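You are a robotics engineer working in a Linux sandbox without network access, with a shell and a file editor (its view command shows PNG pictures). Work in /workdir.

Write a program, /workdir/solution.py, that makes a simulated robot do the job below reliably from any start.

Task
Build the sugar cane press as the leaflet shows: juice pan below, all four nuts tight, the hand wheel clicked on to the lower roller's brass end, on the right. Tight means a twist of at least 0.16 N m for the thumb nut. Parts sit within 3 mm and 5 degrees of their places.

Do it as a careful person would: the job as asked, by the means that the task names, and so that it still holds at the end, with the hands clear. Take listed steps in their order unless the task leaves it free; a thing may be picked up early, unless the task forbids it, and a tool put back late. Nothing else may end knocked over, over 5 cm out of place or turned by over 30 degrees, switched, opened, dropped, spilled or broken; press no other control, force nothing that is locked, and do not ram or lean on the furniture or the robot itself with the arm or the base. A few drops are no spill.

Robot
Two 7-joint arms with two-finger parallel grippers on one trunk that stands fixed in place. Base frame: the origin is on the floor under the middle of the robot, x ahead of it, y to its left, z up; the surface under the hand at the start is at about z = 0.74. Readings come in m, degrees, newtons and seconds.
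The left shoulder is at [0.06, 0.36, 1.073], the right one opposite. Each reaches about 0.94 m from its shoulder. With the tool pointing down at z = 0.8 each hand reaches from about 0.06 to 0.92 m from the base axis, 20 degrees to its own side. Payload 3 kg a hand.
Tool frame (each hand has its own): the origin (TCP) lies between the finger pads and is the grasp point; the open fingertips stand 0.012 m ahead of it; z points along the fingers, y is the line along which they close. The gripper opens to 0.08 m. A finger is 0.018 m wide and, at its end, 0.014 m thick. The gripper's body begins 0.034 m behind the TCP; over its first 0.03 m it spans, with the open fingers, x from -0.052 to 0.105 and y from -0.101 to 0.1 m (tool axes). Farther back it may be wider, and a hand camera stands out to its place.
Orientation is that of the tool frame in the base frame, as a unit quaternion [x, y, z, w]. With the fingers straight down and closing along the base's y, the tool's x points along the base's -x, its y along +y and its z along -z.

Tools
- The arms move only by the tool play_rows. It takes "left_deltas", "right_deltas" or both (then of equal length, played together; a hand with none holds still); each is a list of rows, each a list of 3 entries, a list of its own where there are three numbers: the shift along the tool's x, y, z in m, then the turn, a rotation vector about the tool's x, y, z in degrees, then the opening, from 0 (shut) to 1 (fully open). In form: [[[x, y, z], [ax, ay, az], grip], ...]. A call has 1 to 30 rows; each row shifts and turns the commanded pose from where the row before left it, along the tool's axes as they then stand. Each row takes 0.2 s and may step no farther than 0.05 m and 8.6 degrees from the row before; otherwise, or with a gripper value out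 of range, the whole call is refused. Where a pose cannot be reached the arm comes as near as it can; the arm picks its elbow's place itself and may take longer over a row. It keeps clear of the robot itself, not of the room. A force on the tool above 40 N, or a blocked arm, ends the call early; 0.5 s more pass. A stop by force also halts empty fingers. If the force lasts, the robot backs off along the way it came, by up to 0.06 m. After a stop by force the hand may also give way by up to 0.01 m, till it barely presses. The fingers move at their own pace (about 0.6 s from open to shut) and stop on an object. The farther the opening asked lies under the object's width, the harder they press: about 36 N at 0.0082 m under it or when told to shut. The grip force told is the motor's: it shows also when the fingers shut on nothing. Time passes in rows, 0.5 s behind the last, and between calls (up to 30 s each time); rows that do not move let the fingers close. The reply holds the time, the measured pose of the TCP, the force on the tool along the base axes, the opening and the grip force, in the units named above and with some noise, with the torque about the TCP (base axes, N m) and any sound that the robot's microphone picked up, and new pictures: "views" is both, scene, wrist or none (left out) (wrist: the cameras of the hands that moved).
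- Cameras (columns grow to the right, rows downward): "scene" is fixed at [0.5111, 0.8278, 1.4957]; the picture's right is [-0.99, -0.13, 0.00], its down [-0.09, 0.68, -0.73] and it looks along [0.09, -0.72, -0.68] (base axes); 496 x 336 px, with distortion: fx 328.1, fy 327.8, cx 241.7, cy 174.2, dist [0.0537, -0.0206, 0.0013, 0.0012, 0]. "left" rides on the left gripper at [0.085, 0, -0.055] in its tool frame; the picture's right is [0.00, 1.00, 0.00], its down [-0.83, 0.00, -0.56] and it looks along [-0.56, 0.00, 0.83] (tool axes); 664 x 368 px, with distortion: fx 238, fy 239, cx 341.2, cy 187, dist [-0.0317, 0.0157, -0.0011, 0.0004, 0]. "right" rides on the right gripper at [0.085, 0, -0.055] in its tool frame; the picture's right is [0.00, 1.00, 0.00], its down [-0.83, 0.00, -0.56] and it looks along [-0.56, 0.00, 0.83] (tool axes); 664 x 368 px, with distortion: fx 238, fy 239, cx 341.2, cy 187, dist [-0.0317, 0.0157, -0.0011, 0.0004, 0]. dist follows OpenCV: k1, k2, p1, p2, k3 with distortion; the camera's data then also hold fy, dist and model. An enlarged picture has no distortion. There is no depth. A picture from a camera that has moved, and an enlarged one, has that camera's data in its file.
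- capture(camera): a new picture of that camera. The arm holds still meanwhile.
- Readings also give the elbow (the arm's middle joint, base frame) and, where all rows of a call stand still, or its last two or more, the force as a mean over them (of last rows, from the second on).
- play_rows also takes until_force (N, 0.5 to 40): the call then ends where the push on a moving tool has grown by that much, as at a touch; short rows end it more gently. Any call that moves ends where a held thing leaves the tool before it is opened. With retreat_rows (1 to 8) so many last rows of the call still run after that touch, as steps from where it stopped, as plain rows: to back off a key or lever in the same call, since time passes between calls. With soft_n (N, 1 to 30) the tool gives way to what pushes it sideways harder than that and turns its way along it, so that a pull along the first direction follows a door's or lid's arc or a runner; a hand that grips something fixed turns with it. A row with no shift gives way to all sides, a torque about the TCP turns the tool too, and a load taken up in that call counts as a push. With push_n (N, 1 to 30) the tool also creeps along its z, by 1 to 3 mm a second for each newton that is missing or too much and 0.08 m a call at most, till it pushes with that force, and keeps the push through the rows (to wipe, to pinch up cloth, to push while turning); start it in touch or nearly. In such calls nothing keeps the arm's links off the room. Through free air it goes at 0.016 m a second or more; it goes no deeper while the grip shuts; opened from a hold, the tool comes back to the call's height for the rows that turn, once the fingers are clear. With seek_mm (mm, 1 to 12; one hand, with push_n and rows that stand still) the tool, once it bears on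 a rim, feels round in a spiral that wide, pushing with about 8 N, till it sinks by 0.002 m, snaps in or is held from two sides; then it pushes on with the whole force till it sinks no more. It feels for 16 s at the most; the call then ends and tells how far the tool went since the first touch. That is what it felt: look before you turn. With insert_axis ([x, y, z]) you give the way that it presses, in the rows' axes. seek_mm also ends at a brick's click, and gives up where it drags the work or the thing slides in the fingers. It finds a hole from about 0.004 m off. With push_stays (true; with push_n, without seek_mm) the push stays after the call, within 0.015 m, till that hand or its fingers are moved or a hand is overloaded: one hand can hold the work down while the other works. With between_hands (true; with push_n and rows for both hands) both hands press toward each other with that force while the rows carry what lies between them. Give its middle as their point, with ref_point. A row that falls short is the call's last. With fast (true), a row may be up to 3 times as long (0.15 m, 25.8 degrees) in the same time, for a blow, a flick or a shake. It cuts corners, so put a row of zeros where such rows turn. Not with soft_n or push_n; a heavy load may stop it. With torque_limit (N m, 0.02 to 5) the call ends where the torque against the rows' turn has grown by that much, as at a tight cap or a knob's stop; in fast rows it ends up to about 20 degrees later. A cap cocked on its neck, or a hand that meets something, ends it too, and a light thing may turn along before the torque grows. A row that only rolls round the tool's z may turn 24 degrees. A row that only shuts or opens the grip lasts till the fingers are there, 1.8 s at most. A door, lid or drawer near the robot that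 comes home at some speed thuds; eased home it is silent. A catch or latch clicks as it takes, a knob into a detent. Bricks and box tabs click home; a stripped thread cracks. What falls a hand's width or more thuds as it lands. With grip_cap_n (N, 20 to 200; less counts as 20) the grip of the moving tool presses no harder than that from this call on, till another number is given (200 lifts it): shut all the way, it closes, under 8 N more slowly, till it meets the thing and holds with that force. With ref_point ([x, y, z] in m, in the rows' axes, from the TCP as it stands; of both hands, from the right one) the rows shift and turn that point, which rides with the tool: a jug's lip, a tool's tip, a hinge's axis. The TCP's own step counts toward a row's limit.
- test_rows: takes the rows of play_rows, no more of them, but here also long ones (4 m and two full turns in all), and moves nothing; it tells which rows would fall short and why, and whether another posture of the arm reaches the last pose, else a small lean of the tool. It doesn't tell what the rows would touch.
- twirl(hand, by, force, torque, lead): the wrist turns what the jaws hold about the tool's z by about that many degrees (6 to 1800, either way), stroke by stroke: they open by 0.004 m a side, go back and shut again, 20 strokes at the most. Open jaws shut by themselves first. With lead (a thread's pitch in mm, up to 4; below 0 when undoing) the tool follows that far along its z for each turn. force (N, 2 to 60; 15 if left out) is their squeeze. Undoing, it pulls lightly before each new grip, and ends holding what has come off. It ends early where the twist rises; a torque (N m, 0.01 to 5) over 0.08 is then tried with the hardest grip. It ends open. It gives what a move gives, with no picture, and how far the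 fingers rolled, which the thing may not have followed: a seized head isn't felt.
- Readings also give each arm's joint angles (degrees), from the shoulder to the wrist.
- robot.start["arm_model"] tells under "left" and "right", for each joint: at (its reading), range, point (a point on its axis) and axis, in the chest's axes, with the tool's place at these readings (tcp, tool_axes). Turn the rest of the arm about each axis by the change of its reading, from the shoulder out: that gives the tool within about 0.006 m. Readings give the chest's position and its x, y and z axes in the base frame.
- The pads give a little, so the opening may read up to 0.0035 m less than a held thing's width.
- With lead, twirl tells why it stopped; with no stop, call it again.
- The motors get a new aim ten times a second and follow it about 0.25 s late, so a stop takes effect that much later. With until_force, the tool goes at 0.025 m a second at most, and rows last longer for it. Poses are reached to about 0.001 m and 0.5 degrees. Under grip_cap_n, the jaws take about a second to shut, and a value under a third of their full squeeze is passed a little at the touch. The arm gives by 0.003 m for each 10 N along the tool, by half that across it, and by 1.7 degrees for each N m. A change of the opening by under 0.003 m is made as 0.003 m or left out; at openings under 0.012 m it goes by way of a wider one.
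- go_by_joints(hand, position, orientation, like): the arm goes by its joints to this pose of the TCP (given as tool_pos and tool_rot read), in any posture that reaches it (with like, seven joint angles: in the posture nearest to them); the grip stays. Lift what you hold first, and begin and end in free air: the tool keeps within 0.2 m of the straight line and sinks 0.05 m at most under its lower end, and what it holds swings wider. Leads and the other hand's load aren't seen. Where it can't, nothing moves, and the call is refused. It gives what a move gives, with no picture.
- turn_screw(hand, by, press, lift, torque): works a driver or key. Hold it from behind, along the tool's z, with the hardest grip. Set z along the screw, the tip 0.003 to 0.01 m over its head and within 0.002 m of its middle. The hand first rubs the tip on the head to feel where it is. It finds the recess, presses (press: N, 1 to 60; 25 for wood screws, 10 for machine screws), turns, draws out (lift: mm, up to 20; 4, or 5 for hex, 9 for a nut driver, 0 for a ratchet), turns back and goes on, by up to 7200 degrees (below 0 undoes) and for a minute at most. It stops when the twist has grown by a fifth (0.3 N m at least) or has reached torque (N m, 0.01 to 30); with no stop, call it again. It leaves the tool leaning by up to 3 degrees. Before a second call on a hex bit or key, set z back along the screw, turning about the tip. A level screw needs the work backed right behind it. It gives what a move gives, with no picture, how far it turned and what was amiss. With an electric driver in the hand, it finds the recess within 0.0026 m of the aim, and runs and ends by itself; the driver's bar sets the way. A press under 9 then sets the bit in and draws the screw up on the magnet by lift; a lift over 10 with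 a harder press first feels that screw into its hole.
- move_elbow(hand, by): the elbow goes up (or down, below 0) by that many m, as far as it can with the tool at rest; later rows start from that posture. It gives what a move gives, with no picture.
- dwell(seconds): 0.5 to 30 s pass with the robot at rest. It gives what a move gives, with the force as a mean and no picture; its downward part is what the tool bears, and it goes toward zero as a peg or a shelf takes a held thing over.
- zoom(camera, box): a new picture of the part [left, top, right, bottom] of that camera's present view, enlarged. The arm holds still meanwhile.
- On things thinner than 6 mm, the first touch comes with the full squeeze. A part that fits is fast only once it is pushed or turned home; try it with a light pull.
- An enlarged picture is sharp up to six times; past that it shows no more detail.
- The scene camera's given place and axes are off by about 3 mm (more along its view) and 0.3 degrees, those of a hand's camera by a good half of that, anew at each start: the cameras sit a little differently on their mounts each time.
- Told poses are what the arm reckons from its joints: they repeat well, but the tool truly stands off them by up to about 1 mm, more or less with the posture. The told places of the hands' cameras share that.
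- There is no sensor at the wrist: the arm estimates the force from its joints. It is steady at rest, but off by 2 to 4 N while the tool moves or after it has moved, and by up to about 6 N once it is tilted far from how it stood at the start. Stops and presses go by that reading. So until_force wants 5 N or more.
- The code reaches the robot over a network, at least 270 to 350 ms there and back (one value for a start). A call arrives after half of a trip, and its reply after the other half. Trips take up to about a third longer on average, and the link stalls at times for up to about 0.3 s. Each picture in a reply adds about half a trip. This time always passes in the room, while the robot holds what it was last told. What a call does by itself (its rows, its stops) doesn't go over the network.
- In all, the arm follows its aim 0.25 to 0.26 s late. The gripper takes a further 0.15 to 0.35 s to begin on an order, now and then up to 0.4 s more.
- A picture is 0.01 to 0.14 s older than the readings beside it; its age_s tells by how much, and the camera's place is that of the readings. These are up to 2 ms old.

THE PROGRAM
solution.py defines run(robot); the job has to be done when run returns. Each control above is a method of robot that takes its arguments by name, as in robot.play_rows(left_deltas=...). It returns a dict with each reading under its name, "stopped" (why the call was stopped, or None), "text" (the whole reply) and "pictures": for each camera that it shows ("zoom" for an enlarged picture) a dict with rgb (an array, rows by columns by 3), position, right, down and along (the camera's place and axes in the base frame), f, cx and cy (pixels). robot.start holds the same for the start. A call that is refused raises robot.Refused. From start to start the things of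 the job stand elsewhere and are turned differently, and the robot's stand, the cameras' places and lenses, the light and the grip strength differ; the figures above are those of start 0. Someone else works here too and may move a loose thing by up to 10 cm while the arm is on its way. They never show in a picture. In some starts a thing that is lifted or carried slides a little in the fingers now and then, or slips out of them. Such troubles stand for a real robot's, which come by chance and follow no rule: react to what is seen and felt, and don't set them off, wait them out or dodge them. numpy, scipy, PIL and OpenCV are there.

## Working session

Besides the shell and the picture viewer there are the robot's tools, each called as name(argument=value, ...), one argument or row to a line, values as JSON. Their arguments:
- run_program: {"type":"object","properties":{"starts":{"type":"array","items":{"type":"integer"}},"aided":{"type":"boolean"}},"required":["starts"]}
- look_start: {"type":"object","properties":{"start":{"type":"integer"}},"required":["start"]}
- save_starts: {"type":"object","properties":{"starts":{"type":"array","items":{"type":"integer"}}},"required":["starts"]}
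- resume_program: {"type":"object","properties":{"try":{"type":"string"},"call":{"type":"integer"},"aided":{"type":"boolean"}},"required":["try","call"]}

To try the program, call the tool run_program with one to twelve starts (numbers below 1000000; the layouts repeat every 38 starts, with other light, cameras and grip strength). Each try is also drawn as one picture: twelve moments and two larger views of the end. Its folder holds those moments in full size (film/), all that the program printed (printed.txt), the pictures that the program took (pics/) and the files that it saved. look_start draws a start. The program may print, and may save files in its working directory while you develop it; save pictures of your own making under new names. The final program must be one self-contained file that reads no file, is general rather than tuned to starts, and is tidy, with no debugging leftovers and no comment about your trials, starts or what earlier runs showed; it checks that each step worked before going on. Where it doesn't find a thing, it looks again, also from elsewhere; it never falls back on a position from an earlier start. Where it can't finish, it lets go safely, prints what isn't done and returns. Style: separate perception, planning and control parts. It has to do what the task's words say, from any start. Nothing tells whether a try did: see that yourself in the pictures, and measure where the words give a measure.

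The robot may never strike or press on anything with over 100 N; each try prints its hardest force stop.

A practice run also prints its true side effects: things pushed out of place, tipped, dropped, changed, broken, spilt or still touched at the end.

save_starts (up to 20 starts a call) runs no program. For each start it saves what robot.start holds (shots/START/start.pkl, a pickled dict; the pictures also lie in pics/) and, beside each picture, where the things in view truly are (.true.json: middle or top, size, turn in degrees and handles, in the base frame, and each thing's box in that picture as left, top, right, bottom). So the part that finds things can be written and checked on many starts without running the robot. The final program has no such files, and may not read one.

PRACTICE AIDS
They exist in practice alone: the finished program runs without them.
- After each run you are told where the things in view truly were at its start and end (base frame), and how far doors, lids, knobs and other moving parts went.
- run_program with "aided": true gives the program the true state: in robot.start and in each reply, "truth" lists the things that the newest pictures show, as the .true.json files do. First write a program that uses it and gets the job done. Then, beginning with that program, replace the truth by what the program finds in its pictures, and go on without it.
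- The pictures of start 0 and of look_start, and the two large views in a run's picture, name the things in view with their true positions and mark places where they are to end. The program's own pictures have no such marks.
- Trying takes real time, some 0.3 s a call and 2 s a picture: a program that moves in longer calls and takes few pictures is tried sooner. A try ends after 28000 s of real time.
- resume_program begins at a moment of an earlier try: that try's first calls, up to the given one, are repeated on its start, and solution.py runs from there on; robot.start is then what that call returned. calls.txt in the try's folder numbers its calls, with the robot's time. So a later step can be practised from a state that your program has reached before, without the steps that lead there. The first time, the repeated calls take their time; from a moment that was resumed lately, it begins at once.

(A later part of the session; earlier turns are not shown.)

View /tmp/m.png

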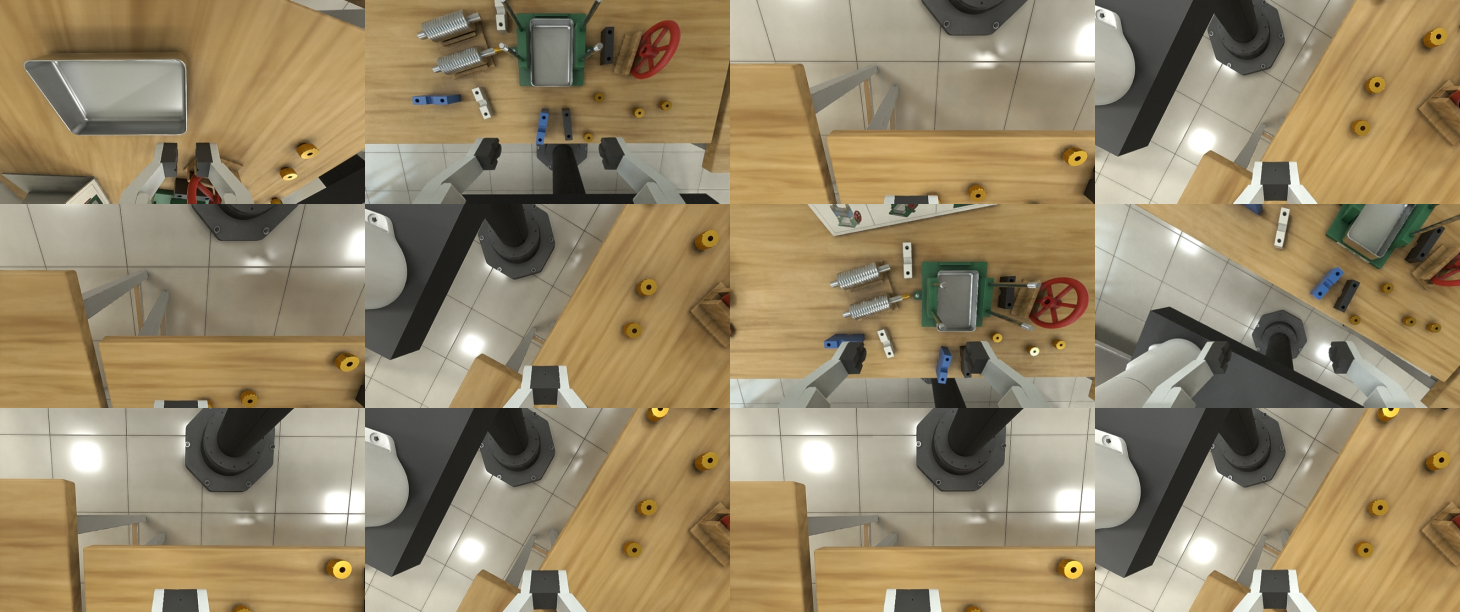

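```bash
cd /workdir; cat src/c_perception.py
```

```text
# ============================================================================
# Perception
# ============================================================================

# Colours as (log red/green, log blue/green), reckoned from that of the table.
PALETTE = {"wood": (0.0, 0.0), "grey": (-0.21, 0.38), "green": (-0.72, 0.07), "blue": (-0.58, 0.81),
           "red": (0.72, 0.27), "brass": (0.06, -0.50), "clay": (0.33, 0.03)}


def tones(rgb):
    """Two colour ratios and the brightness of each pixel, all as logarithms."""
    level = np.log(cv2.GaussianBlur(rgb.astype(np.float32), (0, 0), 0.8) + 4)
    return np.dstack([level[..., 0] - level[..., 1], level[..., 2] - level[..., 1], level[..., 1]])


def table_tone(rgb):
    """The tone of the wooden table in a wide picture; it serves as the white balance."""
    tone = tones(rgb).reshape(-1, 3)
    warmth = tone[:, 0] - tone[:, 1]
    low, high = np.percentile(warmth, [60, 90])
    return np.median(tone[(warmth >= low) & (warmth <= high)], axis=0)


def ramp(values, low, high):
    return np.clip((values - low) / (high - low), 0, 1)


def fill(mask, pixels):
    corners = cv2.convexHull(np.clip(pixels, -2e4, 2e4).astype(np.float32))
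    cv2.fillConvexPoly(mask, np.round(corners * 16).astype(np.int32), 1, shift=4)
    return mask


def opened(mask, size):
    """The mask without what is thinner than that."""
    return cv2.morphologyEx(np.uint8(mask), cv2.MORPH_OPEN, np.ones((size, size), np.uint8)) > 0


def grown(mask, pixels):
    size = 2 * int(round(pixels)) + 1
    return cv2.dilate(mask, cv2.getStructuringElement(cv2.MORPH_ELLIPSE, (size, size)))


class View:
    """One undistorted picture of a hand's camera, with what hides parts of it."""

    def __init__(self, picture, correction, wood, opening):
        self.focal = picture["f"]
        self.centre = np.array([picture["cx"], picture["cy"]])
        self.told = shift(*picture["position"])
        axes = np.column_stack([picture["right"], picture["down"], picture["along"]])
        self.told[:3, :3] = Rotation.from_matrix(axes).as_matrix()
        self.pose = self.told @ correction
        self.tool = self.told @ inverse(CAMERA)
        self.tone = tones(picture["rgb"]) - np.float32(wood)
        self.shape = self.tone.shape[:2]
        self.shades = self._shades()
        self.hidden = np.zeros(self.shape, np.uint8)
        for limits in finger_boxes(opening):
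            self.hide(carry(self.tool, box(*limits)), 0.001)

    def _shades(self):
        """For each colour, how surely every pixel has it."""
        red, blue, light = (self.tone[..., channel] for channel in range(3))
        near = {name: np.exp(-np.minimum(((red - a) ** 2 + (blue - b) ** 2) / 0.05, 60))
                for name, (a, b) in PALETTE.items()}
        total = sum(near.values())
        shades = {name: value / total for name, value in near.items()}
        table = shades["wood"]
        for size in (501, 121):   # brightness counts from that of the table nearby; dark parts can have its hue too
            self.light = light - cv2.blur(table * light, (size, size)) / (cv2.blur(table, (size, size)) + 0.02)
            table = shades["wood"] * ramp(self.light, -0.8, -0.5)
        plain = shades["grey"] + shades["wood"]
        shades["white"] = np.maximum(shades["grey"] * ramp(self.light, -0.35, -0.1),
                                     plain * ramp(self.light, 0.35, 0.55))
        shades["black"] = np.maximum(shades["grey"] * ramp(-self.light, -0.05, 0.15),
                                     plain * ramp(-self.light, 0.6, 0.9))
        glare = ramp(self.light, 0.3, 0.5) * ramp(-blue, -0.3, -0.2)
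        shades["brass"] = np.maximum(shades["brass"], glare)
        shades["hole"] = -1.5 * light
        return shades

    def colour(self, shade):
        return np.where(self.hidden, np.float32(UNSEEN), self.shades[shade])

    def project(self, points, pose=None):
        """Pixels and depths of points given in the base frame."""
        local = carry(inverse(self.pose if pose is None else pose), np.atleast_2d(points))
        depth = np.maximum(local[:, 2], 0.005)
        return local[:, :2] / depth[:, None] * self.focal + self.centre, depth

    def on_level(self, pixels, height):
        """Where the rays through these pixels meet a level plane."""
        flat = (np.atleast_2d(pixels) - self.centre) / self.focal
        rays = np.column_stack([flat, np.ones(len(flat))]) @ self.pose[:3, :3].T
        reach = (height - self.pose[2, 3]) / np.minimum(rays[:, 2], -0.05)
        return self.pose[:3, 3] + rays * reach[:, None]

    def scale(self, point):
        """Pixels per metre at a point."""
        return self.focal / self.project(point)[1][0]

    def hide(self, corners, margin):
        pixels, depth = self.project(corners)
        if depth.min() > 0.01:
            self.hidden |= grown(fill(np.zeros(self.shape, np.uint8), pixels), margin * self.focal / depth.mean() + 1)

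    def shows(self, pixels):
        column, row = np.round(np.clip(pixels, -1e4, 1e4)).astype(int).T
        seen = (column > 2) & (column < self.shape[1] - 3) & (row > 2) & (row < self.shape[0] - 3)
        seen[seen] = self.hidden[row[seen], column[seen]] == 0
        return seen

    def read(self, image, pixels):
        grid = np.float32(pixels).reshape(len(pixels), -1, 2)
        values = cv2.remap(image, grid[..., 0], grid[..., 1], cv2.INTER_LINEAR, borderMode=cv2.BORDER_REPLICATE)
        return values.reshape(np.shape(pixels)[:-1])

    def share(self, shade, points):
        """The mean sureness of a colour over those of the points that are in sight."""
        pixels = self.project(points)[0]
        pixels = pixels[self.shows(pixels)]
        return float(self.read(self.shades[shade], pixels).mean()) if len(pixels) else 0.0


# ---- Fitting a known shape to the edges in pictures -------------------------

@dataclass
class Edges:
    """Points on a shape's outline, and where a picture shows an edge beside each."""
    points: np.ndarray    # in the shape's own axes
    pixels: np.ndarray
    normals: np.ndarray
    metres: np.ndarray    # the size of a pixel there
    miss: np.ndarray      # pixels from the outline to the edge; infinite where none is seen
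    shades: np.ndarray


@dataclass
class Fit:
    pose: np.ndarray
    correction: np.ndarray
    agreement: dict       # per colour: the share of the outline that lies on an edge

    @property
    def score(self):
        return float(np.mean(list(self.agreement.values()))) if self.agreement else 0.0


def facing(solids, pose, camera):
    """The solids without those holes that are turned away from the camera."""
    eye = carry(inverse(pose), camera[:3, 3])
    return [(corners, shade) for corners, shade in solids
            if shade != "hole" or angle_between(Z * corners[0, 2], eye - corners[0]) < 70]


def trace(view, camera, solids, pose, reach):
    """Searches the picture across the outline of the solids, up to reach metres each way."""
    solids = facing(solids, pose, camera)
    projected = [view.project(carry(pose, corners), camera) for corners, _ in solids]
    cover = {}
    for (_, shade), (pixels, _) in zip(solids, projected):
        fill(cover.setdefault(shade, np.zeros(view.shape, np.uint8)), pixels)
    pieces = []
    for (corners, shade), (pixels, depth) in zip(solids, projected):
        first = cv2.convexHull(pixels.astype(np.float32), returnPoints=False)[:, 0]
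        second = np.roll(first, -1)
        sides = pixels[second] - pixels[first]
        lengths = np.linalg.norm(sides, axis=1) + 1e-9
        starts = np.concatenate([[0], np.cumsum(lengths)])
        stations = np.arange(1, starts[-1], np.clip(starts[-1] / 60, 1.5, 5))
        side = np.searchsorted(starts, stations, side="right") - 1
        part = (stations - starts[side]) / lengths[side]
        spots = pixels[first[side]] + sides[side] * part[:, None]
        normals = np.column_stack([sides[side, 1], -sides[side, 0]]) / lengths[side, None]
        outside = spots + 2.5 * normals
        keep = view.shows(outside) & view.shows(spots - 2.5 * normals)
        column, row = np.round(outside[keep]).astype(int).T
        keep[keep] = cover[shade][row, column] == 0
        if not keep.any():
            continue
        a, b, part, spots, normals = first[side[keep]], second[side[keep]], part[keep], spots[keep], normals[keep]
        part = part * depth[a] / (part * depth[a] + (1 - part) * depth[b])
        metres = depth.mean() / view.focal
        miss = nearest_edge(view, shade, spots, normals, np.clip(reach / metres, 2.5, 60))
        pieces.append((corners[a] + (corners[b] - corners[a]) * part[:, None],
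                       spots + normals * np.where(np.isfinite(miss), miss, 0)[:, None], normals,
                       np.full(len(spots), metres), miss, np.full(len(spots), shade, "U8")))
    return Edges(*map(np.concatenate, zip(*pieces))) if pieces else None


def nearest_edge(view, shade, spots, normals, reach):
    """How far along each normal the colour falls off most steeply."""
    steps = np.arange(-np.ceil(reach) - 2, np.ceil(reach) + 2.1, 0.5)
    profile = view.read(view.shades[shade], spots[:, None] + normals[:, None] * steps[None, :, None])
    fall, steps = profile[:, :-6] - profile[:, 6:], steps[3:-3]
    best = np.argmax(np.minimum(fall, 0.6 + 0.2 * fall) * np.exp(-0.5 * (steps / reach) ** 2), axis=1)
    peak = fall[np.arange(len(best)), best]
    weight = np.clip(fall - 0.5 * peak[:, None], 0, None) * (np.abs(steps - steps[best, None]) < 3)
    middle = (weight * steps).sum(axis=1) / (weight.sum(axis=1) + 1e-9)
    return np.where(peak > 0.15, middle, np.inf)


def fit(views, solids, pose, freedom, reaches, axes=np.eye(3), camera_freedom=None):
    """Moves a shape till its outline lies on the edges in the views.

    freedom holds how far it may plausibly shift along and turn about the axes;
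    with camera_freedom, the camera's seat on its mount is fitted as well.
    """
    spread = np.concatenate([freedom, np.zeros(6) if camera_freedom is None else camera_freedom])
    free = np.flatnonzero(spread)

    def unpack(values):
        change = np.zeros(12)
        change[free] = values * spread[free]
        result = placed(turn(axes @ change[3:6]) @ pose, pose[:3, 3] + axes @ change[:3])
        return result, shift(*change[6:9]) @ turn(change[9:])

    def traces(values, reach):
        guess, correction = unpack(values)
        found = [(view, trace(view, view.pose @ correction, solids, guess, reach)) for view in views]
        return [(view, edges) for view, edges in found if edges is not None]

    def misses(values, found, reach):
        guess, correction = unpack(values)
        errors = []
        for view, edges in found:
            pixels = view.project(carry(guess, edges.points), view.pose @ correction)[0]
            error = ((pixels - edges.pixels) * edges.normals).sum(axis=1)
            errors.append((error / np.maximum(reach / 3 / edges.metres, 0.5))[np.isfinite(edges.miss)])
        error = np.concatenate(errors)
        return np.concatenate([0.5 * np.sign(error) * np.sqrt(np.log1p(error ** 2)), values])

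    values = np.zeros(len(free))
    for reach in reaches:
        found = traces(values, reach)
        if found:
            values = least_squares(misses, values, args=(found, reach), max_nfev=8).x
    found = [edges for _, edges in traces(values, 0.001)]
    agreement = {}
    if found:
        close = np.concatenate([np.abs(edges.miss) < np.maximum(1.3, 0.0006 / edges.metres) for edges in found])
        shades = np.concatenate([edges.shades for edges in found])
        agreement = {str(shade): float(close[shades == shade].mean()) for shade in np.unique(shades)}
    return Fit(*unpack(values), agreement)


# ---- Searching a picture for parts -------------------------------------------

UNSEEN = 0.3   # how surely a hidden pixel is taken to have any colour
LEAST_OVERLAP = {"green": 0.4, "grey": 0.5, "white": 0.5, "blue": 0.5, "black": 0.5, "brass": 0.4, "red": 0.35}


def silhouette(view, kind, pose, corner=(0, 0), shape=None, shades=None):
    mask = np.zeros(shape or view.shape, np.uint8)
    for corners, shade in kind.solids:
        if shade in (shades or (kind.shade,)):
            fill(mask, view.project(carry(pose, corners))[0] - corner)
    return mask


def stencil(mask, margin):
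    """Weights that sum to one on a silhouette and to minus one on a band round it."""
    band = grown(mask, margin) - mask
    return np.float32(mask / max(mask.sum(), 1) - band / max(band.sum(), 1))


def seeds(view, kind, shade):
    """Places in the picture where enough of the kind's colour lies together."""
    middle = view.on_level(view.centre, TABLE)[0]
    size = max(kind.size * view.scale(middle), 3.0)
    dense = cv2.blur(shade, (int(size) | 1, int(size) | 1))
    if kind is WHEEL:
        dense = cv2.blur(shade, (int(7 * size) | 1, int(7 * size) | 1)) * 5
    extent = kind.length * view.scale(middle)
    places = []
    while len(places) < 14:
        _, peak, _, pixel = cv2.minMaxLoc(dense)
        if peak < 0.45:
            break
        places.append(np.array(pixel, float))
        cv2.circle(dense, pixel, int(max(0.5 * extent, size)), 0, -1)
    return places


def match(view, kind, seed, rest):
    """The best overlap with its colour of the kind's silhouette in a rest near a seed, and that pose."""
    extent, level = kind.length, TABLE + rest[2, 3]
    place = view.on_level(seed, level)[0]
    scale = min(view.scale(place), 300 / extent)
    half, slack = int((0.75 * extent + 0.01) * scale) + 3, int(0.55 * extent * scale) + 2
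    move = np.float32([[1, 0, half + slack - seed[0]], [0, 1, half + slack - seed[1]]])
    patch = cv2.warpAffine(view.colour(kind.shade), move, (2 * (half + slack) + 1,) * 2, borderValue=UNSEEN)
    options = []
    for heading in range(0, 180, 10):
        pose = placed(turn(Z, heading) @ rest, place)
        mask = silhouette(view, kind, pose, seed - half, (2 * half + 1,) * 2)
        _, score, _, spot = cv2.minMaxLoc(cv2.matchTemplate(patch, stencil(mask, max(0.006 * scale, 2)), cv2.TM_CCORR))
        options.append((score, placed(pose, view.on_level(seed + spot - slack, level)[0])))
    return max(options, key=lambda option: option[0])


def overlap(view, kind, pose):
    """How well the kind's silhouette at a pose covers its colour and no more, from -1 to 1."""
    margin = np.clip(0.005 * view.scale(pose[:3, 3]), 2, 15)
    return float((stencil(silhouette(view, kind, pose), margin) * view.colour(kind.shade)).sum())


def in_sight(view, kind, pose):
    return view.shows(view.project(carry(pose, kind.balls[::3, :3]))[0]).mean()


def holes(view, kind, pose):
    """For each hole in sight: how much darker it is than the face round it, and how light that face is."""
    found = []
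    for corners, shade in facing(kind.solids, pose, view.pose):
        middle = corners.mean(axis=0)
        inner, outer = (view.project(carry(pose, middle + (corners - middle) * size))[0] for size in (0.4, 1.6))
        if shade == "hole" and view.shows(inner).all():
            face = np.median(view.read(view.light, outer))
            found.append((face - np.mean(view.read(view.light, inner)), face))
    return np.reshape(found, (-1, 2))


def notch_match(view, kind, pose):
    """From -1 to 1: whether a bearing's drilled face has a dark band across it just if it should have a notch."""
    level = next((corners[0, 2] for corners, shade in facing(kind.solids, pose, view.pose) if shade == "hole"), 0)
    strip = view.project(carry(pose, [(x, y, level) for x in np.linspace(-0.0105, 0.0105, 8)
                                      for y in (-0.004, 0, 0.004)]))[0]
    if not level or not view.shows(strip).all():
        return 0.0
    light = view.read(view.light, strip).reshape(-1, 3).mean(axis=1)
    band = np.max(np.linspace(light[0], light[-1], len(light)) - light)
    return np.clip((band - 0.11) / 0.1, -1, 1) * (1 if np.sign(level) in kind.notches else -1)


def brass_share(view, kind, pose):
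    corners = next(corners for corners, shade in kind.solids if shade == "brass")
    middle = corners.mean(axis=0)
    return view.share("brass", carry(pose, middle + 0.5 * (corners - middle)))


def fit_on_table(views, kind, pose):
    """Fits a part that keeps its rest. A wheel in its holder may lean and roll a little."""
    stands = kind is WHEEL and abs(pose[2, 1]) < 0.5
    spins = kind is not NUT or abs(pose[2, 2]) < 0.9
    axes = turn(Z, bearing_of(pose[:3, 1]))[:3, :3]
    return fit(views, kind.solids, pose, (0.02, 0.02, 0, 2 * stands, 2 * stands, 15 * spins),
               (0.008, 0.004, 0.0015), axes)


def fit_in_hand(view, kind, pose):
    """The pose of a held part, which may have slid and swung between the pads; the given one if no outline shows."""
    freedom = (0.003, 0.0003, 0.003, 0, 2, 0) if kind is NUT else (0.003, 0.0005, 0.003, 0.5, 4, 0.2)
    pivot, results = placed(view.tool, (view.tool if kind in BEARINGS else pose)[:3, 3]), [(0.3, pose)]
    for angle in (0, -12, 12, -25, 25, -40, 40):
        start = pivot @ turn(Y, angle) @ inverse(pivot) @ pose
        result = fit([view], kind.solids, start, freedom, (0.006, 0.003, 0.0015, 0.001), view.tool[:3, :3])
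        results.append((result.agreement.get(kind.shade, 0) - abs(angle) / 200, result.pose))
        if results[-1][0] > 0.55:
            break
    return max(results, key=lambda result: result[0])[1]


def fit_pan(view, seat, frame):
    """The pose of the pan on the frame's plate, where pedestals and studs hide some of it."""
    for corners, _ in FRAME.solids:
        if corners[:, 2].max() > PAN_HEIGHT:
            view.hide(carry(frame, corners), 0.002)
    return fit([view], PAN.solids, seat, (0.004, 0.003, 0, 0, 0, 3), (0.006, 0.003, 0.0015, 0.001)).pose


def confirm(view, kind, pose):
    """Fits a part near a pose on the table and checks its telling marks; gives a Thing or None."""
    pose = fit_on_table([view], kind, pose).pose
    sureness, marks = overlap(view, kind, pose), holes(view, kind, pose)
    if sureness < LEAST_OVERLAP[kind.shade]:
        return None
    if len(marks):
        contrast, face = marks[:, 0].min(), marks[:, 1].mean()
        if contrast < 0.15 or (abs(pose[2, 2]) > 0.9 and kind is (BOTTOM if face < 0.1 else CLAMP)):
            return None
    elif kind in (*BEARINGS, NUT):
        sureness /= 2
    steepness = (view.pose[2, 3] - pose[2, 3]) / distance(pose, view.pose)
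    return Thing(kind, pose, sureness * in_sight(view, kind, pose) ** 4 * steepness)


def identify(view, kind, pose):
    """Tells from the brass on a rough find which roller it is and which way round a part lies."""
    if kind in ROLLERS or kind is WHEEL:
        marked = WHEEL if kind is WHEEL else DRIVE_ROLLER
        pose = fit_on_table([view], WHEEL if kind is WHEEL else PLAIN_ROLLER, pose).pose
        ends = pose, placed(turn(Z, 180) @ pose, pose[:3, 3])
        pose = max(ends, key=lambda option: brass_share(view, marked, option))
        if brass_share(view, marked, pose) > 0.3:
            kind = marked
        elif kind is WHEEL:
            pose = max(ends, key=lambda option: option[:3, 1] @ (view.pose - option)[:3, 3])
        elif view.shows(view.project(carry(pose, [(0, side * 0.095, 0) for side in SIDES]))[0]).all():
            kind = PLAIN_ROLLER
        else:
            return None
    return confirm(view, kind, pose)


def is_present(view, kind, pose, most_frame=1.0):
    """Whether a part's colour fills what is in sight of its outline, with at most that share of the frame's green."""
    mask = silhouette(view, kind, pose) > view.hidden
    return not mask.any() or (view.shades[kind.shade][mask].mean() > 0.45
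                              and view.shades["green"][mask].mean() <= most_frame)


def is_gone(view, thing):
    """Whether the view shows bare table where the thing was."""
    if in_sight(view, thing.kind, thing.pose) < 0.9:
        return False
    mask = silhouette(view, thing.kind, thing.pose) > 0
    return view.shades["wood"][mask].mean() > 0.75 and view.shades[thing.kind.shade][mask].mean() < 0.2


def table_mask(view):
    rows, columns = np.nonzero(opened(view.shades["wood"] > 0.6, 9))
    if len(rows) < 100:
        return np.ones(view.shape, np.uint8)
    return grown(fill(np.zeros(view.shape, np.uint8), np.column_stack([columns, rows])), 6)


def rough_finds(view, kind, ground, rests):
    """Poses, the likeliest first, at which the picture may show a part of this kind on that ground."""
    options = [max((match(view, kind, seed, rest) for rest in rests), key=lambda option: option[0])
               for seed in seeds(view, kind, view.colour(kind.shade) * ground)]
    return [pose for score, pose in sorted(options, key=lambda option: -option[0])
            if score > 0.8 * LEAST_OVERLAP[kind.shade]]


def search(view, kinds):
    """All parts of these kinds that the view shows in their usual rests."""
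    finds = []
    ground = table_mask(view) * (1 - view.hidden)
    for kind in kinds:
        if kind is PLAIN_ROLLER and DRIVE_ROLLER in kinds:
            continue
        for pose in rough_finds(view, kind, ground, kind.rests[:1]):
            pixel = view.project(pose[:3, 3])[0]
            thing = view.shows(pixel)[0] and ground[int(pixel[0, 1]), int(pixel[0, 0])] and identify(view, kind, pose)
            if thing:
                finds.append(thing)
                covered = silhouette(view, thing.kind, thing.pose, shades=(kind.shade, "brass"))
                ground = ground * (1 - grown(covered, 4 if kind is WHEEL else 2))
    return finds


def evidence(view, kind, pose):
    """How much of a picture a pose explains: its colour under the silhouette, its holes, its notch and its brass."""
    area = (silhouette(view, kind, pose) * (2 * view.colour(kind.shade) - 1)).sum() / view.scale(pose[:3, 3]) ** 2
    marks = np.clip(holes(view, kind, pose)[:, 0], -0.2, 0.4).sum()
    if kind in (DRIVE_ROLLER, WHEEL):
        marks += brass_share(view, kind, pose)
    if kind in BEARINGS:
        marks += 0.4 * notch_match(view, kind, pose)
    return area / (kind.size * kind.length) + 0.5 * marks


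def recognise(views, kind, guess, trust):
    """Finds from close views how a part lies near a guess: in one of its rests, or leaning. Gives a Thing or None.

    trust is how much more evidence it takes to prefer another way of lying to the guessed one.
    """
    options, first, point = [(fit_on_table(views, kind, guess), -trust)], views[0], guess[:3, 3]
    leans = resting(kind.solids, *(turn(X, angle) for angle in (30, -30, 55, -55))) if kind is WHEEL else []
    for index, rest in enumerate(kind.rests + leans):
        pose = match(first, kind, first.project(point)[0][0], rest)[1]
        for end in (0, 180):
            start = placed(turn(Z, end) @ pose, pose[:3, 3])
            if index < len(kind.rests):
                options.append((fit_on_table(views, kind, start), 0))
            if len(views) > 1:
                leaning = fit(views, kind.solids, start, (0.02,) * 3 + (15,) * 3, (0.016, 0.008, 0.004, 0.0015))
                options.append((leaning, 0.3))
    pose = max(options, key=lambda option: np.mean([evidence(view, kind, option[0].pose) for view in views])
               + option[0].score - option[1])[0].pose
    things = [thing for thing in (identify(view, kind, pose) for view in views) if thing and thing.sureness > 0.1]
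    return max(things, key=lambda thing: thing.sureness, default=None)


def leaflet_foot(view, axes):
    """Points on the line where the leaflet stands on the table, in axes at the frame that are turned about as it is."""
    paper = (view.shades["grey"] > 0.6) & (view.light > -0.1) & (view.hidden == 0)
    count, labels = cv2.connectedComponents(np.uint8(opened(paper, int(0.008 * view.scale(axes[:3, 3])) | 1)))
    best = np.zeros((0, 3))
    for label in range(1, count):
        rows, columns = np.nonzero(labels == label)
        points = carry(inverse(axes), view.on_level(np.column_stack([columns, rows]), TABLE))
        near = points[:, 0].min()
        foot = points[points[:, 0] < near + 0.045]
        if 0.12 < near < 0.32 and len(rows) > len(best) and np.ptp(foot[:, 1]) > 0.17 and abs(foot[:, 1].mean()) < 0.3:
            best = foot
    return best


def locate_leaflet(views, frame):
    """The leaflet's pose, or None where no view shows it."""
    options = []
    for heading in (0, -12, 12):
        axes = frame @ turn(Z, heading)
        feet = np.vstack([leaflet_foot(view, axes) for view in views])
        if len(feet):
            near, (left, right) = np.percentile(feet[:, 0], 15), np.percentile(feet[:, 1], [99.8, 0.2])
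            options += [fit(views, LEAFLET.solids, axes @ shift(near, middle), (0.03, 0.05, 0, 0, 0, 5),
                            (0.03, 0.015, 0.006, 0.003))
                        for middle in (left - LEAFLET_WIDTH / 2, right + LEAFLET_WIDTH / 2)]
    return max(options, key=lambda option: option.score).pose if options else None


# ---- The table itself ----------------------------------------------------------

GROUND_STEP = 0.015


def read_ground(views, frame, known):
    """Points of the table top, and balls round whatever stands on it besides the known groups of balls.

    A dark line from front to back is the gap between two tables; it does not count as table top.
    """
    xs, ys = np.arange(-0.40, 0.30, GROUND_STEP), np.arange(-0.80, 0.80, GROUND_STEP)
    points = frame[:3, 3] * (1, 1, 0) + np.array([(x, y, TABLE) for x in xs for y in ys])
    seen, bare, sound = np.zeros((3, len(points)), bool)
    for view in views:
        pixels = view.project(points)[0]
        wood = view.shades["wood"] > 0.5
        patch = np.ones((int(1.5 * GROUND_STEP * view.scale(frame[:3, 3])) | 1,) * 2, np.uint8)
        covered = np.zeros(view.shape, np.uint8)
        for balls in known:
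            fill(covered, view.project(balls[:, :3])[0])
        shown = view.shows(pixels)
        bare |= shown & (view.read(np.uint8(wood), pixels) > 0)
        sound |= shown & (view.read(cv2.erode(np.uint8(wood & (view.light > -0.45)), patch), pixels) > 0)
        seen |= shown & (view.read(grown(covered, 5), pixels) == 0)
    seen, bare, sound = (grid.reshape(len(xs), len(ys)) for grid in (seen, bare, sound))
    past_edge = np.maximum.accumulate(bare, axis=0)
    top = past_edge & np.maximum.accumulate(bare[::-1], axis=0)[::-1]
    top &= (top & seen & sound).sum(axis=0) >= 0.3 * (past_edge & seen).sum(axis=0)
    top, strange = opened(top, 5), opened(seen & ~bare & past_edge, 3)
    layers = [np.column_stack([points[strange.ravel()] + Z * height, np.full(strange.sum(), 0.012)])
              for height in (0.02, 0.05, 0.08)]
    return points[(top & ~strange).ravel()], np.vstack(layers)
```

```bash
cd /workdir; grep -n "PAN" src/d_planning.py; ls runs | sed 's/_start.*//' | uniq -c | tail -14 | tr '\n' ' '; ls runs/035* -d | head -3; ls runs/$(ls runs | grep ^035 | head -1)
```

```text
323:    pinch = PAN_HEIGHT / 2 - 0.008
324:    grips = [Grip(shift(0.001 - PAN_X, along, pinch) @ pointing(side * 90, tilt),
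327:    grips += [Grip(shift(along, side * (PAN_Y - 0.001), pinch) @ pointing(180, tilt), 0.002, 0.5 + abs(tilt) / 60)
329:    return Handling(grips, [UPRIGHT, turn(Z, 180)], [shift(z=PLATE_TOP + PAN_HEIGHT / 2)],
330:                    entry=Z * 0.19, lays=PAN.rests)
365:    PAN: pan_handling(),
      1 025       1 026       6 027       4 028       1 029      12 030       1 031       1 032       2 033      12 034      12 035      12 036      12 038      12 039 runs/035_start128
runs/035_start129
runs/035_start130
calls.txt
film
film.png
log.txt
pics
printed.txt
solution.py
state_043_survey.pkl
state_055_trouble.pkl
state_080_jui.pkl
state_094_trouble.pkl
state_139_bot.pkl
state_177_bot.pkl
state_194_dri.pkl
state_212_spa.pkl
state_230_spa.pkl
state_245_pla.pkl
state_259_trouble.pkl
state_289_cla.pkl
state_316_trouble.pkl
state_342_cla.pkl
state_356_trouble.pkl
state_377_trouble.pkl
state_411_thu.pkl
state_433_thu.pkl
state_461_thu.pkl
state_505_thu.pkl
state_542_han.pkl
views.pkl
```

```bash
cd /workdir; sed -n '/^class Grip/,$p' src/d_planning.py | head -150; cat dev/hooks.py | head -70
```

```text
class Grip:
    pose: np.ndarray     # of the tool, in the part's axes
    width: float         # of what the fingers close on
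    awkwardness: float
    seats: bool = True   # whether it is good for seating, or only for moving the part about
    hangs: bool = False  # whether the part has to hang straight down from it


@dataclass
class Handling:
    grips: list
    symmetries: list     # turns of the part that change nothing
    seats: list          # its places, in the frame's axes
    entry: np.ndarray    # from a seat to where the part is lined up with it
    lays: list           # poses in which it is set down to be taken again
    halfway: list = ()   # the same for a part that is being turned over
    touches: list = ()   # points over which a fingertip can drag it
    tippy: bool = False  # whether it tips when the fingertip gets near its edge
    short: float = 0.0   # how far before its seat the hand may let go

    def __post_init__(self):
        self.grips.sort(key=lambda grip: grip.awkwardness)


def both_ways(*sizes):
    return sorted({sign * size for size in sizes for sign in SIDES}, key=abs)


def bearing_handling(kind, level, depth, short):
    """Fingers on the long faces. Where the studs keep the hand out, the bearing slides the last bit down them.

    No grip lies on the middle of the notch, where a pad can wedge. A toppled bearing is stood on its end first.
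    """
    height = np.ptp(kind.corners[:, 2])
    grips = [Grip(shift(along, 0, height / 2 - depth) @ pointing(180, tilt), 0.020,
                  abs(tilt) / 60 + abs(along) * 12 + 0.4 * (tilt < 0),
                  seats=tilt > -15)   # the camera has to see the holes
             for along in both_ways(0.007, 0.020, 0.034) for tilt in both_ways(0, 12, 25, 40, 55)]
    grips += [Grip(turn(X, roll) @ shift(-0.034 * np.sign(tilt), 0, up) @ pointing(180, tilt),
                   width, 1 + abs(tilt - 45) / 60, False)
              for roll, up, width in ((90, 0.0075, height), (-90, 0.0075, height), (180, height / 2 - depth, 0.020))
              for tilt in (45, 30, -28)]
    return Handling(grips, [UPRIGHT, turn(Z, 180)], [shift(0, side * STUD_Y, level + height / 2) for side in SIDES],
                    entry=Z * (STUD_TOP - level + 0.018), lays=kind.rests[:1],
                    halfway=resting(kind.solids, ON_END, turn(Y, -90)),
                    touches=[X * along for along in both_ways(0.019, 0.033)], short=short)


def roller_handling(kind, level, ends):
    grips = [Grip(shift(0, -side * along, height) @ pointing(side * 90, tilt), 2 * ROLLER_RADIUS,
                  abs(tilt) / 30 + along * 40 + height * 100)
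             for along in (0.003, 0.02) for height in (0.002, 0.007, 0.011)
             for side in SIDES for tilt in both_ways(0, 18)]
    symmetries = [turn(Z, end) @ turn(Y, roll) for end in ends for roll in both_ways(0, 6, 12, 20, 27, 35)]
    return Handling(grips, symmetries, [shift(z=level)], entry=Z * (STUD_TOP - level + 0.034), lays=kind.rests[1:])


def pan_handling():
    """A pinch on an end wall or on a side wall."""
    pinch = PAN_HEIGHT / 2 - 0.008
    grips = [Grip(shift(0.001 - PAN_X, along, pinch) @ pointing(side * 90, tilt),
                  0.002, abs(tilt) / 60 + abs(along) * 10)
             for side in SIDES for along in both_ways(0, 0.024) for tilt in both_ways(0, 15, 30)]
    grips += [Grip(shift(along, side * (PAN_Y - 0.001), pinch) @ pointing(180, tilt), 0.002, 0.5 + abs(tilt) / 60)
              for side in SIDES for along in both_ways(0, 0.058) for tilt in both_ways(0, 20, 40)]
    return Handling(grips, [UPRIGHT, turn(Z, 180)], [shift(z=PLATE_TOP + PAN_HEIGHT / 2)],
                    entry=Z * 0.19, lays=PAN.rests)


def nut_handling():
    """Fingers on the head. A nut that lies on its head is turned in two steps, each let go a little before its end."""
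    width = 2 * NUT_RADIUS
    grips = [Grip(shift(z=0.006 + min(abs(tilt), 10) * 0.0004) @ pointing(0, tilt),
                  width, abs(tilt) / 3, seats=abs(tilt) <= 10)
             for tilt in both_ways(0, 5, 10, 22)]
    grips += [Grip(face @ shift(0.0045 * np.sign(tilt), 0, 0.009) @ pointing(0, tilt), width, 8, False)
              for face, tilts in ((UPRIGHT, (46, -44, 63)), (UPSIDE_DOWN, (46, -27))) for tilt in tilts]
    seats = [shift(end * STUD_X, side * STUD_Y, CLAMP_TOP + NUT_HEIGHT / 2) for end in SIDES[::-1] for side in SIDES]
    return Handling(grips, [turn(Z, angle) for angle in range(0, 360, 15)], seats,
                    entry=Z * (STUD_TOP - CLAMP_TOP + 0.022),
                    lays=resting(NUT.solids, *(turn(Y, lean) for lean in both_ways(0, 9, 17))),
                    halfway=resting(NUT.solids, *(turn(Y, side * lean) for side in SIDES for lean in (98, 107))),
                    touches=[0 * X], tippy=True)


def wheel_handling():
    """The wheel is heavy, so the fingers hold its hub, their leading corners between the spokes.

    It can also hang from the top of its rim, to be turned round in its holder.
    """
    grips = [Grip(face @ shift(y=-0.0025) @ pointing(side * 90, -side * tilt) @ shift(side * 0.009, 0, -0.012),
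                  2 * HUB_RADIUS, abs(tilt - 42) / 40 + 0.5 * (side > 0), seats=face is UPRIGHT)
             for face in (UPRIGHT, turn(Z, 180)) for side in SIDES for tilt in (30, 40, 52, 64)]
    grips += [Grip(shift(z=RIM + 0.002) @ pointing(heading, tilt), 2 * RIM_TUBE, 1 + abs(tilt) / 30, False, True)
              for heading in (0, 180) for tilt in both_ways(0, 20)]
    return Handling(grips, [turn(Y, angle) for angle in range(0, 360, 60)],
                    [shift(0, -SHOULDER - HUB_FACE, LOWER_AXIS)],
                    entry=Z * 0.02 - Y * 0.034, lays=WHEEL.rests[1:2])


HANDLING = {
    PAN: pan_handling(),
    BOTTOM: bearing_handling(BOTTOM, PEDESTAL_TOP, 0.0045, 0.064),
    DRIVE_ROLLER: roller_handling(DRIVE_ROLLER, LOWER_AXIS, (0,)),
    SPACER: bearing_handling(SPACER, LOWER_AXIS, 0.006, 0.020),
    PLAIN_ROLLER: roller_handling(PLAIN_ROLLER, UPPER_AXIS, (0, 180)),
    CLAMP: bearing_handling(CLAMP, UPPER_AXIS, 0.004, 0.012),
    NUT: nut_handling(),
    WHEEL: wheel_handling(),
}
JAW_ROOM, RELEASE_ROOM = 0.012, 0.006


def settled(kind, pose):
    """The rest into which a part falls from a pose that is near to one."""
    def likeness(rest, symmetry):
        return (rest @ symmetry)[2, :3] @ pose[2, :3] - abs(TABLE + rest[2, 3] - pose[2, 3])

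    rest, symmetry = max(itertools.product(kind.rests, HANDLING[kind].symmetries), key=lambda pair: likeness(*pair))
    heading = pose @ inverse(rest @ symmetry)
    return shift(*pose[:2, 3], TABLE) @ turn(Z, bearing_of(heading[:3, 0])) @ rest


def way_up(kind, tool):
    """From a grip on a part to where the hand waits over it; over the wheel, it has to back out from under the rim."""
    back = tool[:3, 2] * (-1, -1, 0)
    return Z * 0.066 + 0.05 * back / (np.linalg.norm(back) + 1e-9) if kind is WHEEL else Z * HOVER


# ---- Choosing what to do --------------------------------------------------------

class Scene:
    """What is known of the table."""

    def __init__(self):
        self.frame = None
        self.leaflet = None
        self.things = []
        self.stands = {}                   # poses of the wheel in its holder and of the rollers in their rest
        self.holder_turned = False
        self.strangers = np.zeros((0, 4))  # balls round things that have no part in the job
        self.ground = np.zeros((0, 3))     # middles of patches of the table top

    def loose(self, kind=None):
        return [thing for thing in self.things if not thing.seated and kind in (None, thing.kind)]

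    def outlines(self, *without):
        """A group of balls for each known thing."""
        fixed = [carry_balls(pose, kind.balls)
                 for kind, pose in ((FRAME, self.frame), (LEAFLET, self.leaflet)) if pose is not None]


# ======================= DEV HOOKS =======================
import pickle, base64, time, copy, traceback, io, zlib
np.set_printoptions(precision=4, suppress=True, linewidth=200)
def P6(pose): return f"{np.round(pose[:3,3]*1e3,1)}mm {np.round(rotation_vector(pose),2)}deg"
def draw(view, solids, pose, name):
    im = view.rgb.copy()
    for V, *_ in solids:
        h = cv2.convexHull(np.clip(view.project(carry(pose, V))[0], -2e4, 2e4).astype(np.float32))
        cv2.polylines(im, [np.round(h * 16).astype(np.int32)], True, (255, 0, 255), 1, cv2.LINE_AA, 4)
    cv2.imwrite(name + '.jpg', im[..., ::-1])
_vi = View.__init__
def _view_init(self, picture, *a):
    _vi(self, picture, *a); self.rgb = picture['rgb']; self.args = a; self.n = Spy.n
    if Spy.me: Spy.views.append(dict(n=Spy.n, args=a, pic={k: v for k, v in picture.items() if k != 'rgb'}, truth=Spy.me.last.get('truth')))
View.__init__ = _view_init
class Spy:
    n = 0; me = None; views = []
    def __init__(s, robot): s.robot = robot; s.start = robot.start; s.Refused = robot.Refused; s.log = open('log.txt', 'a'); s.last = robot.start; Spy.me = s
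    def __getattr__(s, name):
        f = getattr(s.robot, name)
        def call(**k):
            r = f(**k); s.last = r if name != 'test_rows' else s.last
            Spy.n += 1
            if name in ('test_rows', 'zoom', 'capture') and 'short' not in r['text']: return r
            h = 'left' if ('left_deltas' in k or 'left' in (k.get('hand'), k.get('camera'))) else 'right'
            opts = {a: b for a, b in k.items() if 'deltas' not in a}
            extra = {a: b for a, b in r.items() if not a.startswith(('left_', 'right_', 'chest')) and a not in ('text', 'pictures', 'truth', 'clock', 'stopped', 'stops so far') and 'joints allow' not in a}
            print(Spy.n, r.get('clock'), name, h, len(k.get(h + '_deltas', [])), opts, r.get(h + '_tool_pos'), 'F', r.get(h + '_force'), 'M', r.get(h + '_moment'), 'w', r.get(h + '_grip_width'), r.get(h + '_grip_force'),
                  'J', r.get(h + '_joint angles'), r.get('stopped') or '', extra or '', file=s.log, flush=True)
            return r
        return call
KINDS = {k.name: k for k in (*LOOSE_KINDS, FRAME, LEAFLET)}
class Packer(pickle.Pickler):
    def persistent_id(s, o):
        if isinstance(o, Kind): return ('kind', o.name)
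        if isinstance(o, Spy): return ('robot', 0)
        if isinstance(o, type) and globals().get(o.__name__) is o and o.__module__ == Kind.__module__: return ('class', o.__name__)
        if isinstance(o, np.ndarray) and o.dtype == np.uint8 and o.ndim == 3: return ('rgb', o.shape)
class Unpacker(pickle.Unpickler):
    def persistent_load(s, p): return KINDS[p[1]] if p[0] == 'kind' else Spy.me if p[0] == 'robot' else globals()[p[1]] if p[0] == 'class' else np.zeros(p[1], np.uint8)
def dump(job, name):
    Packer(open(f'state_{Spy.n:03d}_{name}.pkl', 'wb')).dump((job, Spy.n)); pickle.dump(Spy.views, open('views.pkl', 'wb'))
def revive(data):
    job, Spy.n = Unpacker(io.BytesIO(data)).load(); LAST['job'] = job
    return job
def say(*a): print(Spy.n, *a); print('#', *a, file=open('log.txt', 'a'))
def note(*a): print('#', Spy.n, *a, file=open('log.txt', 'a'))
def wrapm(cls, name, after=None, before=None):
    f = getattr(cls, name) if isinstance(cls, type) else cls[name]
    def g(*a, **k):
        b = before(*a, **k) if before else None
        r = f(*a, **k)
        if after: after(r, b, *a, **k)
        return r
    if isinstance(cls, type): setattr(cls, name, g)
    else: cls[name] = g
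LAST = {}
def brief(t): return (t.kind.name[:3], *np.round(t.position, 3).tolist(), round(float(t.pose[2, 2]), 1), round(float(t.sureness), 2))
def watch():
    def after_fit(r, b, views, solids, *a, **k): LAST['fit'] = (views, solids, r)
    wrapm(globals(), 'fit', after_fit)
    wrapm(Job, '__init__', lambda r, b, job, robot: LAST.update(job=job))
    def after_sight(r, old, fitter, hand):
        if hand.load.kind in (PAN, *ROLLERS): return
        v, solids, res = LAST['fit']; new = hand.load.pose
        d = placed(new @ inverse(old), new[:3, 3] - old[:3, 3]); here = (hand.pose @ old)[:3, 3]
        if distance(new, old) > 0.003 or swing(new, old) > 4: draw(v[0], solids[-3:] if hand.load.kind is WHEEL else solids, res.pose, f'held_{Spy.n:03d}')
        T = sorted(tr(Spy.me.last, hand.load.kind.name), key=lambda t: np.linalg.norm(t[0] - here))[:1]
```

```bash
cd /workdir; sed -n 70,130p dev/hooks.py | grep -n -i "pan" | cut -c1-330; for d in runs/03[45]_*; do echo "$d $(grep -h -i 'pan' $d/log.txt | grep -i 'seat\|seen' | cut -c1-200 | head -3 | tr '\n' '|')"; done
```

```text
29:    wrapm(globals(), 'fit_pan', lambda r, b, view, seat, frame: note('pan', P6(inverse(seat) @ r)))
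runs/034_start115 # 43 take right juice pan [ 0.6817 -0.1671  0.755 ] to SEAT [0.556  0.0892 0.767 ] 0.3 1.0 cpu 14|
runs/034_start116 # 43 take right juice pan [ 0.6963 -0.328   0.755 ] to SEAT [0.7066 0.0402 0.767 ] 0.3 1.0 cpu 12|
runs/034_start118 # 43 take right juice pan [ 0.7292 -0.2503  0.755 ] to SEAT [0.6566 0.0892 0.767 ] 0.2 1.0 cpu 14|
runs/034_start119 # 39 take right juice pan [ 0.7255 -0.3674  0.755 ] to SEAT [ 0.7562 -0.0102  0.767 ] 0.2 1.0 cpu 12|
runs/034_start121 # 54 take right juice pan [ 0.6998 -0.244   0.755 ] to SEAT [0.6565 0.1398 0.767 ] 0.2 1.0 cpu 16|# 75 take right juice pan [ 0.6552 -0.2434  0.755 ] to SEAT [0.6565 0.1398 0.767 ] 0.4 1.0 cpu 18|
runs/034_start122 # 44 take right juice pan [ 0.5472 -0.2631  0.755 ] to SEAT [0.5563 0.1917 0.767 ] 0.6 1.0 cpu 14|
runs/034_start123 # 43 take right juice pan [ 0.6737 -0.275   0.755 ] to SEAT [0.6563 0.0891 0.767 ] 0.2 1.0 cpu 12|
runs/034_start124 # 55 take left juice pan [ 0.5726 -0.3155  0.7563] to SEAT [0.8069 0.1412 0.767 ] 0.8 1.0 cpu 18|
runs/034_start125 # 43 take right juice pan [ 0.6873 -0.3525  0.755 ] to SEAT [0.6575 0.0405 0.767 ] 0.3 1.0 cpu 12|
runs/034_start126 # 43 take right juice pan [ 0.7056 -0.3088  0.755 ] to SEAT [0.6555 0.0404 0.767 ] 0.2 1.0 cpu 12|
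runs/034_start127 # 43 take left juice pan [ 0.5218 -0.3196  0.755 ] to SEAT [0.6065 0.0398 0.767 ] 0.8 1.0 cpu 12|
runs/034_start148 # 39 take right juice pan [ 0.7236 -0.3779  0.755 ] to SEAT [ 0.7577 -0.0098  0.767 ] 0.3 1.0 cpu 12|
runs/035_start128 # 43 take right juice pan [ 0.6689 -0.4207  0.755 ] to SEAT [ 0.7066 -0.0584  0.767 ] 0.3 1.0 cpu 10|# 64 take right juice pan [ 0.6673 -0.4198  0.755 ] to SEAT [ 0.7066 -0.0584  0.767 ] 0.3 1.0 cpu 12|
runs/035_start129 # 43 take right juice pan [ 0.7252 -0.2761  0.755 ] to SEAT [0.6066 0.0391 0.767 ] 0.2 1.0 cpu 11|# 65 take right juice pan [ 0.7213 -0.2772  0.755 ] to SEAT [0.6066 0.0391 0.767 ] 0.2 1.0 cpu 13|
runs/035_start130 # 43 take right juice pan [ 0.821  -0.0954  0.755 ] to SEAT [0.6578 0.1401 0.767 ] 0.3 1.0 cpu 11|
runs/035_start131 # 55 take right juice pan [ 0.6743 -0.3711  0.755 ] to SEAT [ 0.6559 -0.0086  0.767 ] 0.5 1.0 cpu 12|
runs/035_start132 # 39 take right juice pan [ 0.7487 -0.404   0.755 ] to SEAT [ 0.7566 -0.059   0.767 ] 0.6 1.0 cpu 12|
runs/035_start134 # 43 take right juice pan [ 0.8131 -0.4076  0.755 ] to SEAT [ 0.7071 -0.0592  0.767 ] 0.2 1.0 cpu 11|
runs/035_start135 # 43 take right juice pan [ 0.6241 -0.2505  0.755 ] to SEAT [0.6555 0.1402 0.767 ] 0.4 1.0 cpu 11|# 64 take right juice pan [ 0.623  -0.2503  0.755 ] to SEAT [0.6555 0.1402 0.767 ] 0.4 1.0 cpu 12|
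runs/035_start137 # 44 take right juice pan [ 0.5763 -0.237   0.755 ] to SEAT [0.6069 0.139  0.767 ] 0.5 1.0 cpu 11|
runs/035_start143 # 43 take right juice pan [ 0.7595 -0.3498  0.755 ] to SEAT [ 0.6573 -0.0091  0.767 ] 0.2 1.0 cpu 11|
runs/035_start147 # 65 take right juice pan [ 0.6534 -0.3807  0.755 ] to SEAT [ 0.6579 -0.011   0.767 ] 0.4 1.0 cpu 19|# 80 take right juice pan [ 0.5988 -0.3539  0.755 ] to SEAT [ 0.6579 -0.011   0.767 ] 0.2 1.0 cpu 20|
runs/035_start151 # 43 take right juice pan [ 0.6995 -0.1855  0.755 ] to SEAT [0.6555 0.1404 0.767 ] 0.7 1.0 cpu 11|# 58 take right juice pan [ 0.7619 -0.2353  0.755 ] to SEAT [0.6555 0.1404 0.767 ] 0.4 1.0 cpu 12|# 79 take right juice pan [ 0.7614 -0.2327  0.755 ] to SEAT [0.6555 0.1404 0.767 ] 0.6 1.0 cpu 13|
runs/035_start162 # 74 take left juice pan [ 0.6019 -0.3158  0.755 ] to SEAT [0.8066 0.1397 0.767 ] 1.6 1.0 cpu 29|
```

```bash
cd /workdir; grep -n "def \|^class " src/d_planning.py | sed -n '30,200p' | cut -c1-140; sed -n '/def seat_visit/,/^    def [a-r]/p' src/d_planning.py; cat dev/rp.py
```

```text
273:class Handling:
284:    def __post_init__(self):
288:def both_ways(*sizes):
292:def bearing_handling(kind, level, depth, short):
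312:def roller_handling(kind, level, ends):
321:def pan_handling():
333:def nut_handling():
349:def wheel_handling():
377:def settled(kind, pose):
379:    def likeness(rest, symmetry):
387:def way_up(kind, tool):
395:class Scene:
398:    def __init__(self):
407:    def loose(self, kind=None):
410:    def outlines(self, *without):
417:    def room(self, *without):
421:    def is_on_table(self, point):
427:    def is_backdrop(self, tool, thing):
433:    def missing(self):
436:    def add(self, finds):
446:    def note_stands(self):
451:    def has_ground(self, point):
454:    def free_spots(self, radius, spacing, near, *without):
459:        def on_ground(points, reach):
476:class Stance:
486:    def outer(self):
491:class Transfer:
501:    def load(self):
506:class Drag:
514:def way_in(room, tool, opening, entry, most_short):
527:def all_round(point, lays):
531:def by_cost(options):
535:class Planner:
538:    def __init__(self, arms, scene):
543:    def forget(self):
546:    def is_repeat(self, part):
551:    def stances(self, room, part, tool, opening, entry, most_short=0.0):
565:    def table_stances(self, room, kind, parts, grip):
572:    def takes(self, room, thing, grip):
576:    def seat_stances(self, room, kind, seat, grip):
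582:    def holds(self, room, thing):
589:    def can_carry(self, room, transfer):
598:    def best_transfer(self, room, thing, holds, puts_for, busy_side=None, to_beat=np.inf):
614:    def seating(self, things, seat, busy_side=None):
624:    def seat_visit(self, kind, seat):
631:    def places(self, kind, lays, near, *without):
638:    def relays(self, thing, lays, least=0.0):
648:    def handovers(self, thing, seat):
660:    def set_downs(self, side, load, near):
671:    def presses(self, room, thing):
683:    def pinches(self, room, thing):
693:    def drags(self, thing, is_goal):
720:    def swivels(self, thing):
730:    def can_drag(self, room, drag):
736:    def remoteness(self, thing):
742:    def after(move, test):
750:    def blockers(self, kind, seat):
769:    def next_move(self, kind, seat, busy_side=None):
773:        def seats():
776:        def nears(thing):
779:        def turns(thing):
782:        def detours(thing):
789:        def moves():
    def seat_visit(self, kind, seat):
        """A transfer with nothing to carry, for a part that is in its seat; or None."""
        room = self.scene.room()
        options = [Transfer(Thing(kind, put.part), grip, put, put, grip.awkwardness + put.cost, True)
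                   for grip in HANDLING[kind].grips for put in self.seat_stances(room, kind, seat, grip)]
        return next(iter(by_cost(options)), None)

    def places(self, kind, lays, near, *without):
# rebuild the scene of a clean run from its pictures
import sys,json,pickle,glob,os,time
from lib import *
from PIL import Image
np.set_printoptions(precision=4,suppress=True,linewidth=200)
def P6(pose): return f"{np.round(pose[:3,3]*1e3,1)}mm {np.round(rotation_vector(pose),2)}deg"
def pic(run,n):
    f=f'/workdir/runs/{run}/pics/{n:03d}_zoom'; p=json.load(open(f+'.json')); p['rgb']=np.array(Image.open(f+'.png').convert('RGB')); return p
def numbers(run): return sorted(int(os.path.basename(f).split('_')[0]) for f in glob.glob(f'/workdir/runs/{run}/pics/*_zoom.png'))
def view(run,n,wood,opening=0.08): return View(pic(run,n),np.eye(4),wood,opening)
class R: pass
def rebuild(run,start):
    r=R(); r.start=pickle.load(open(f'/workdir/shots/{start}/start.pkl','rb')); job=Job(r); sc=job.scene; N=numbers(run)
    wl=table_tone(pic(run,N[0])['rgb']); wr=table_tone(pic(run,N[9])['rgb'])
    pose=max(search(view(run,N[0],wl),[FRAME]),key=lambda f:f.sureness).pose; pose=pose if pose[0,0]>0 else pose@turn(Z,180)
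    sc.frame=fit([view(run,n,wl) for n in N[1:4]],FRAME.solids,pose,(0.004,0.004,0,0,0,1),(0.006,0.003,0.0015,0.001)).pose
    views=[view(run,n,wl) for n in N[4:6]]+[view(run,n,wr) for n in N[9:11]]
    sc.leaflet=locate_leaflet(views,sc.frame)
    for v in views: sc.add([t for t in search(job.scout.masked(v),LOOSE_KINDS) if sc.is_on_table(t.position)])
    sc.note_stands(); sc.ground,sc.strangers=read_ground(views,sc.frame,sc.outlines())
    job.woods=wl,wr
    return job
```

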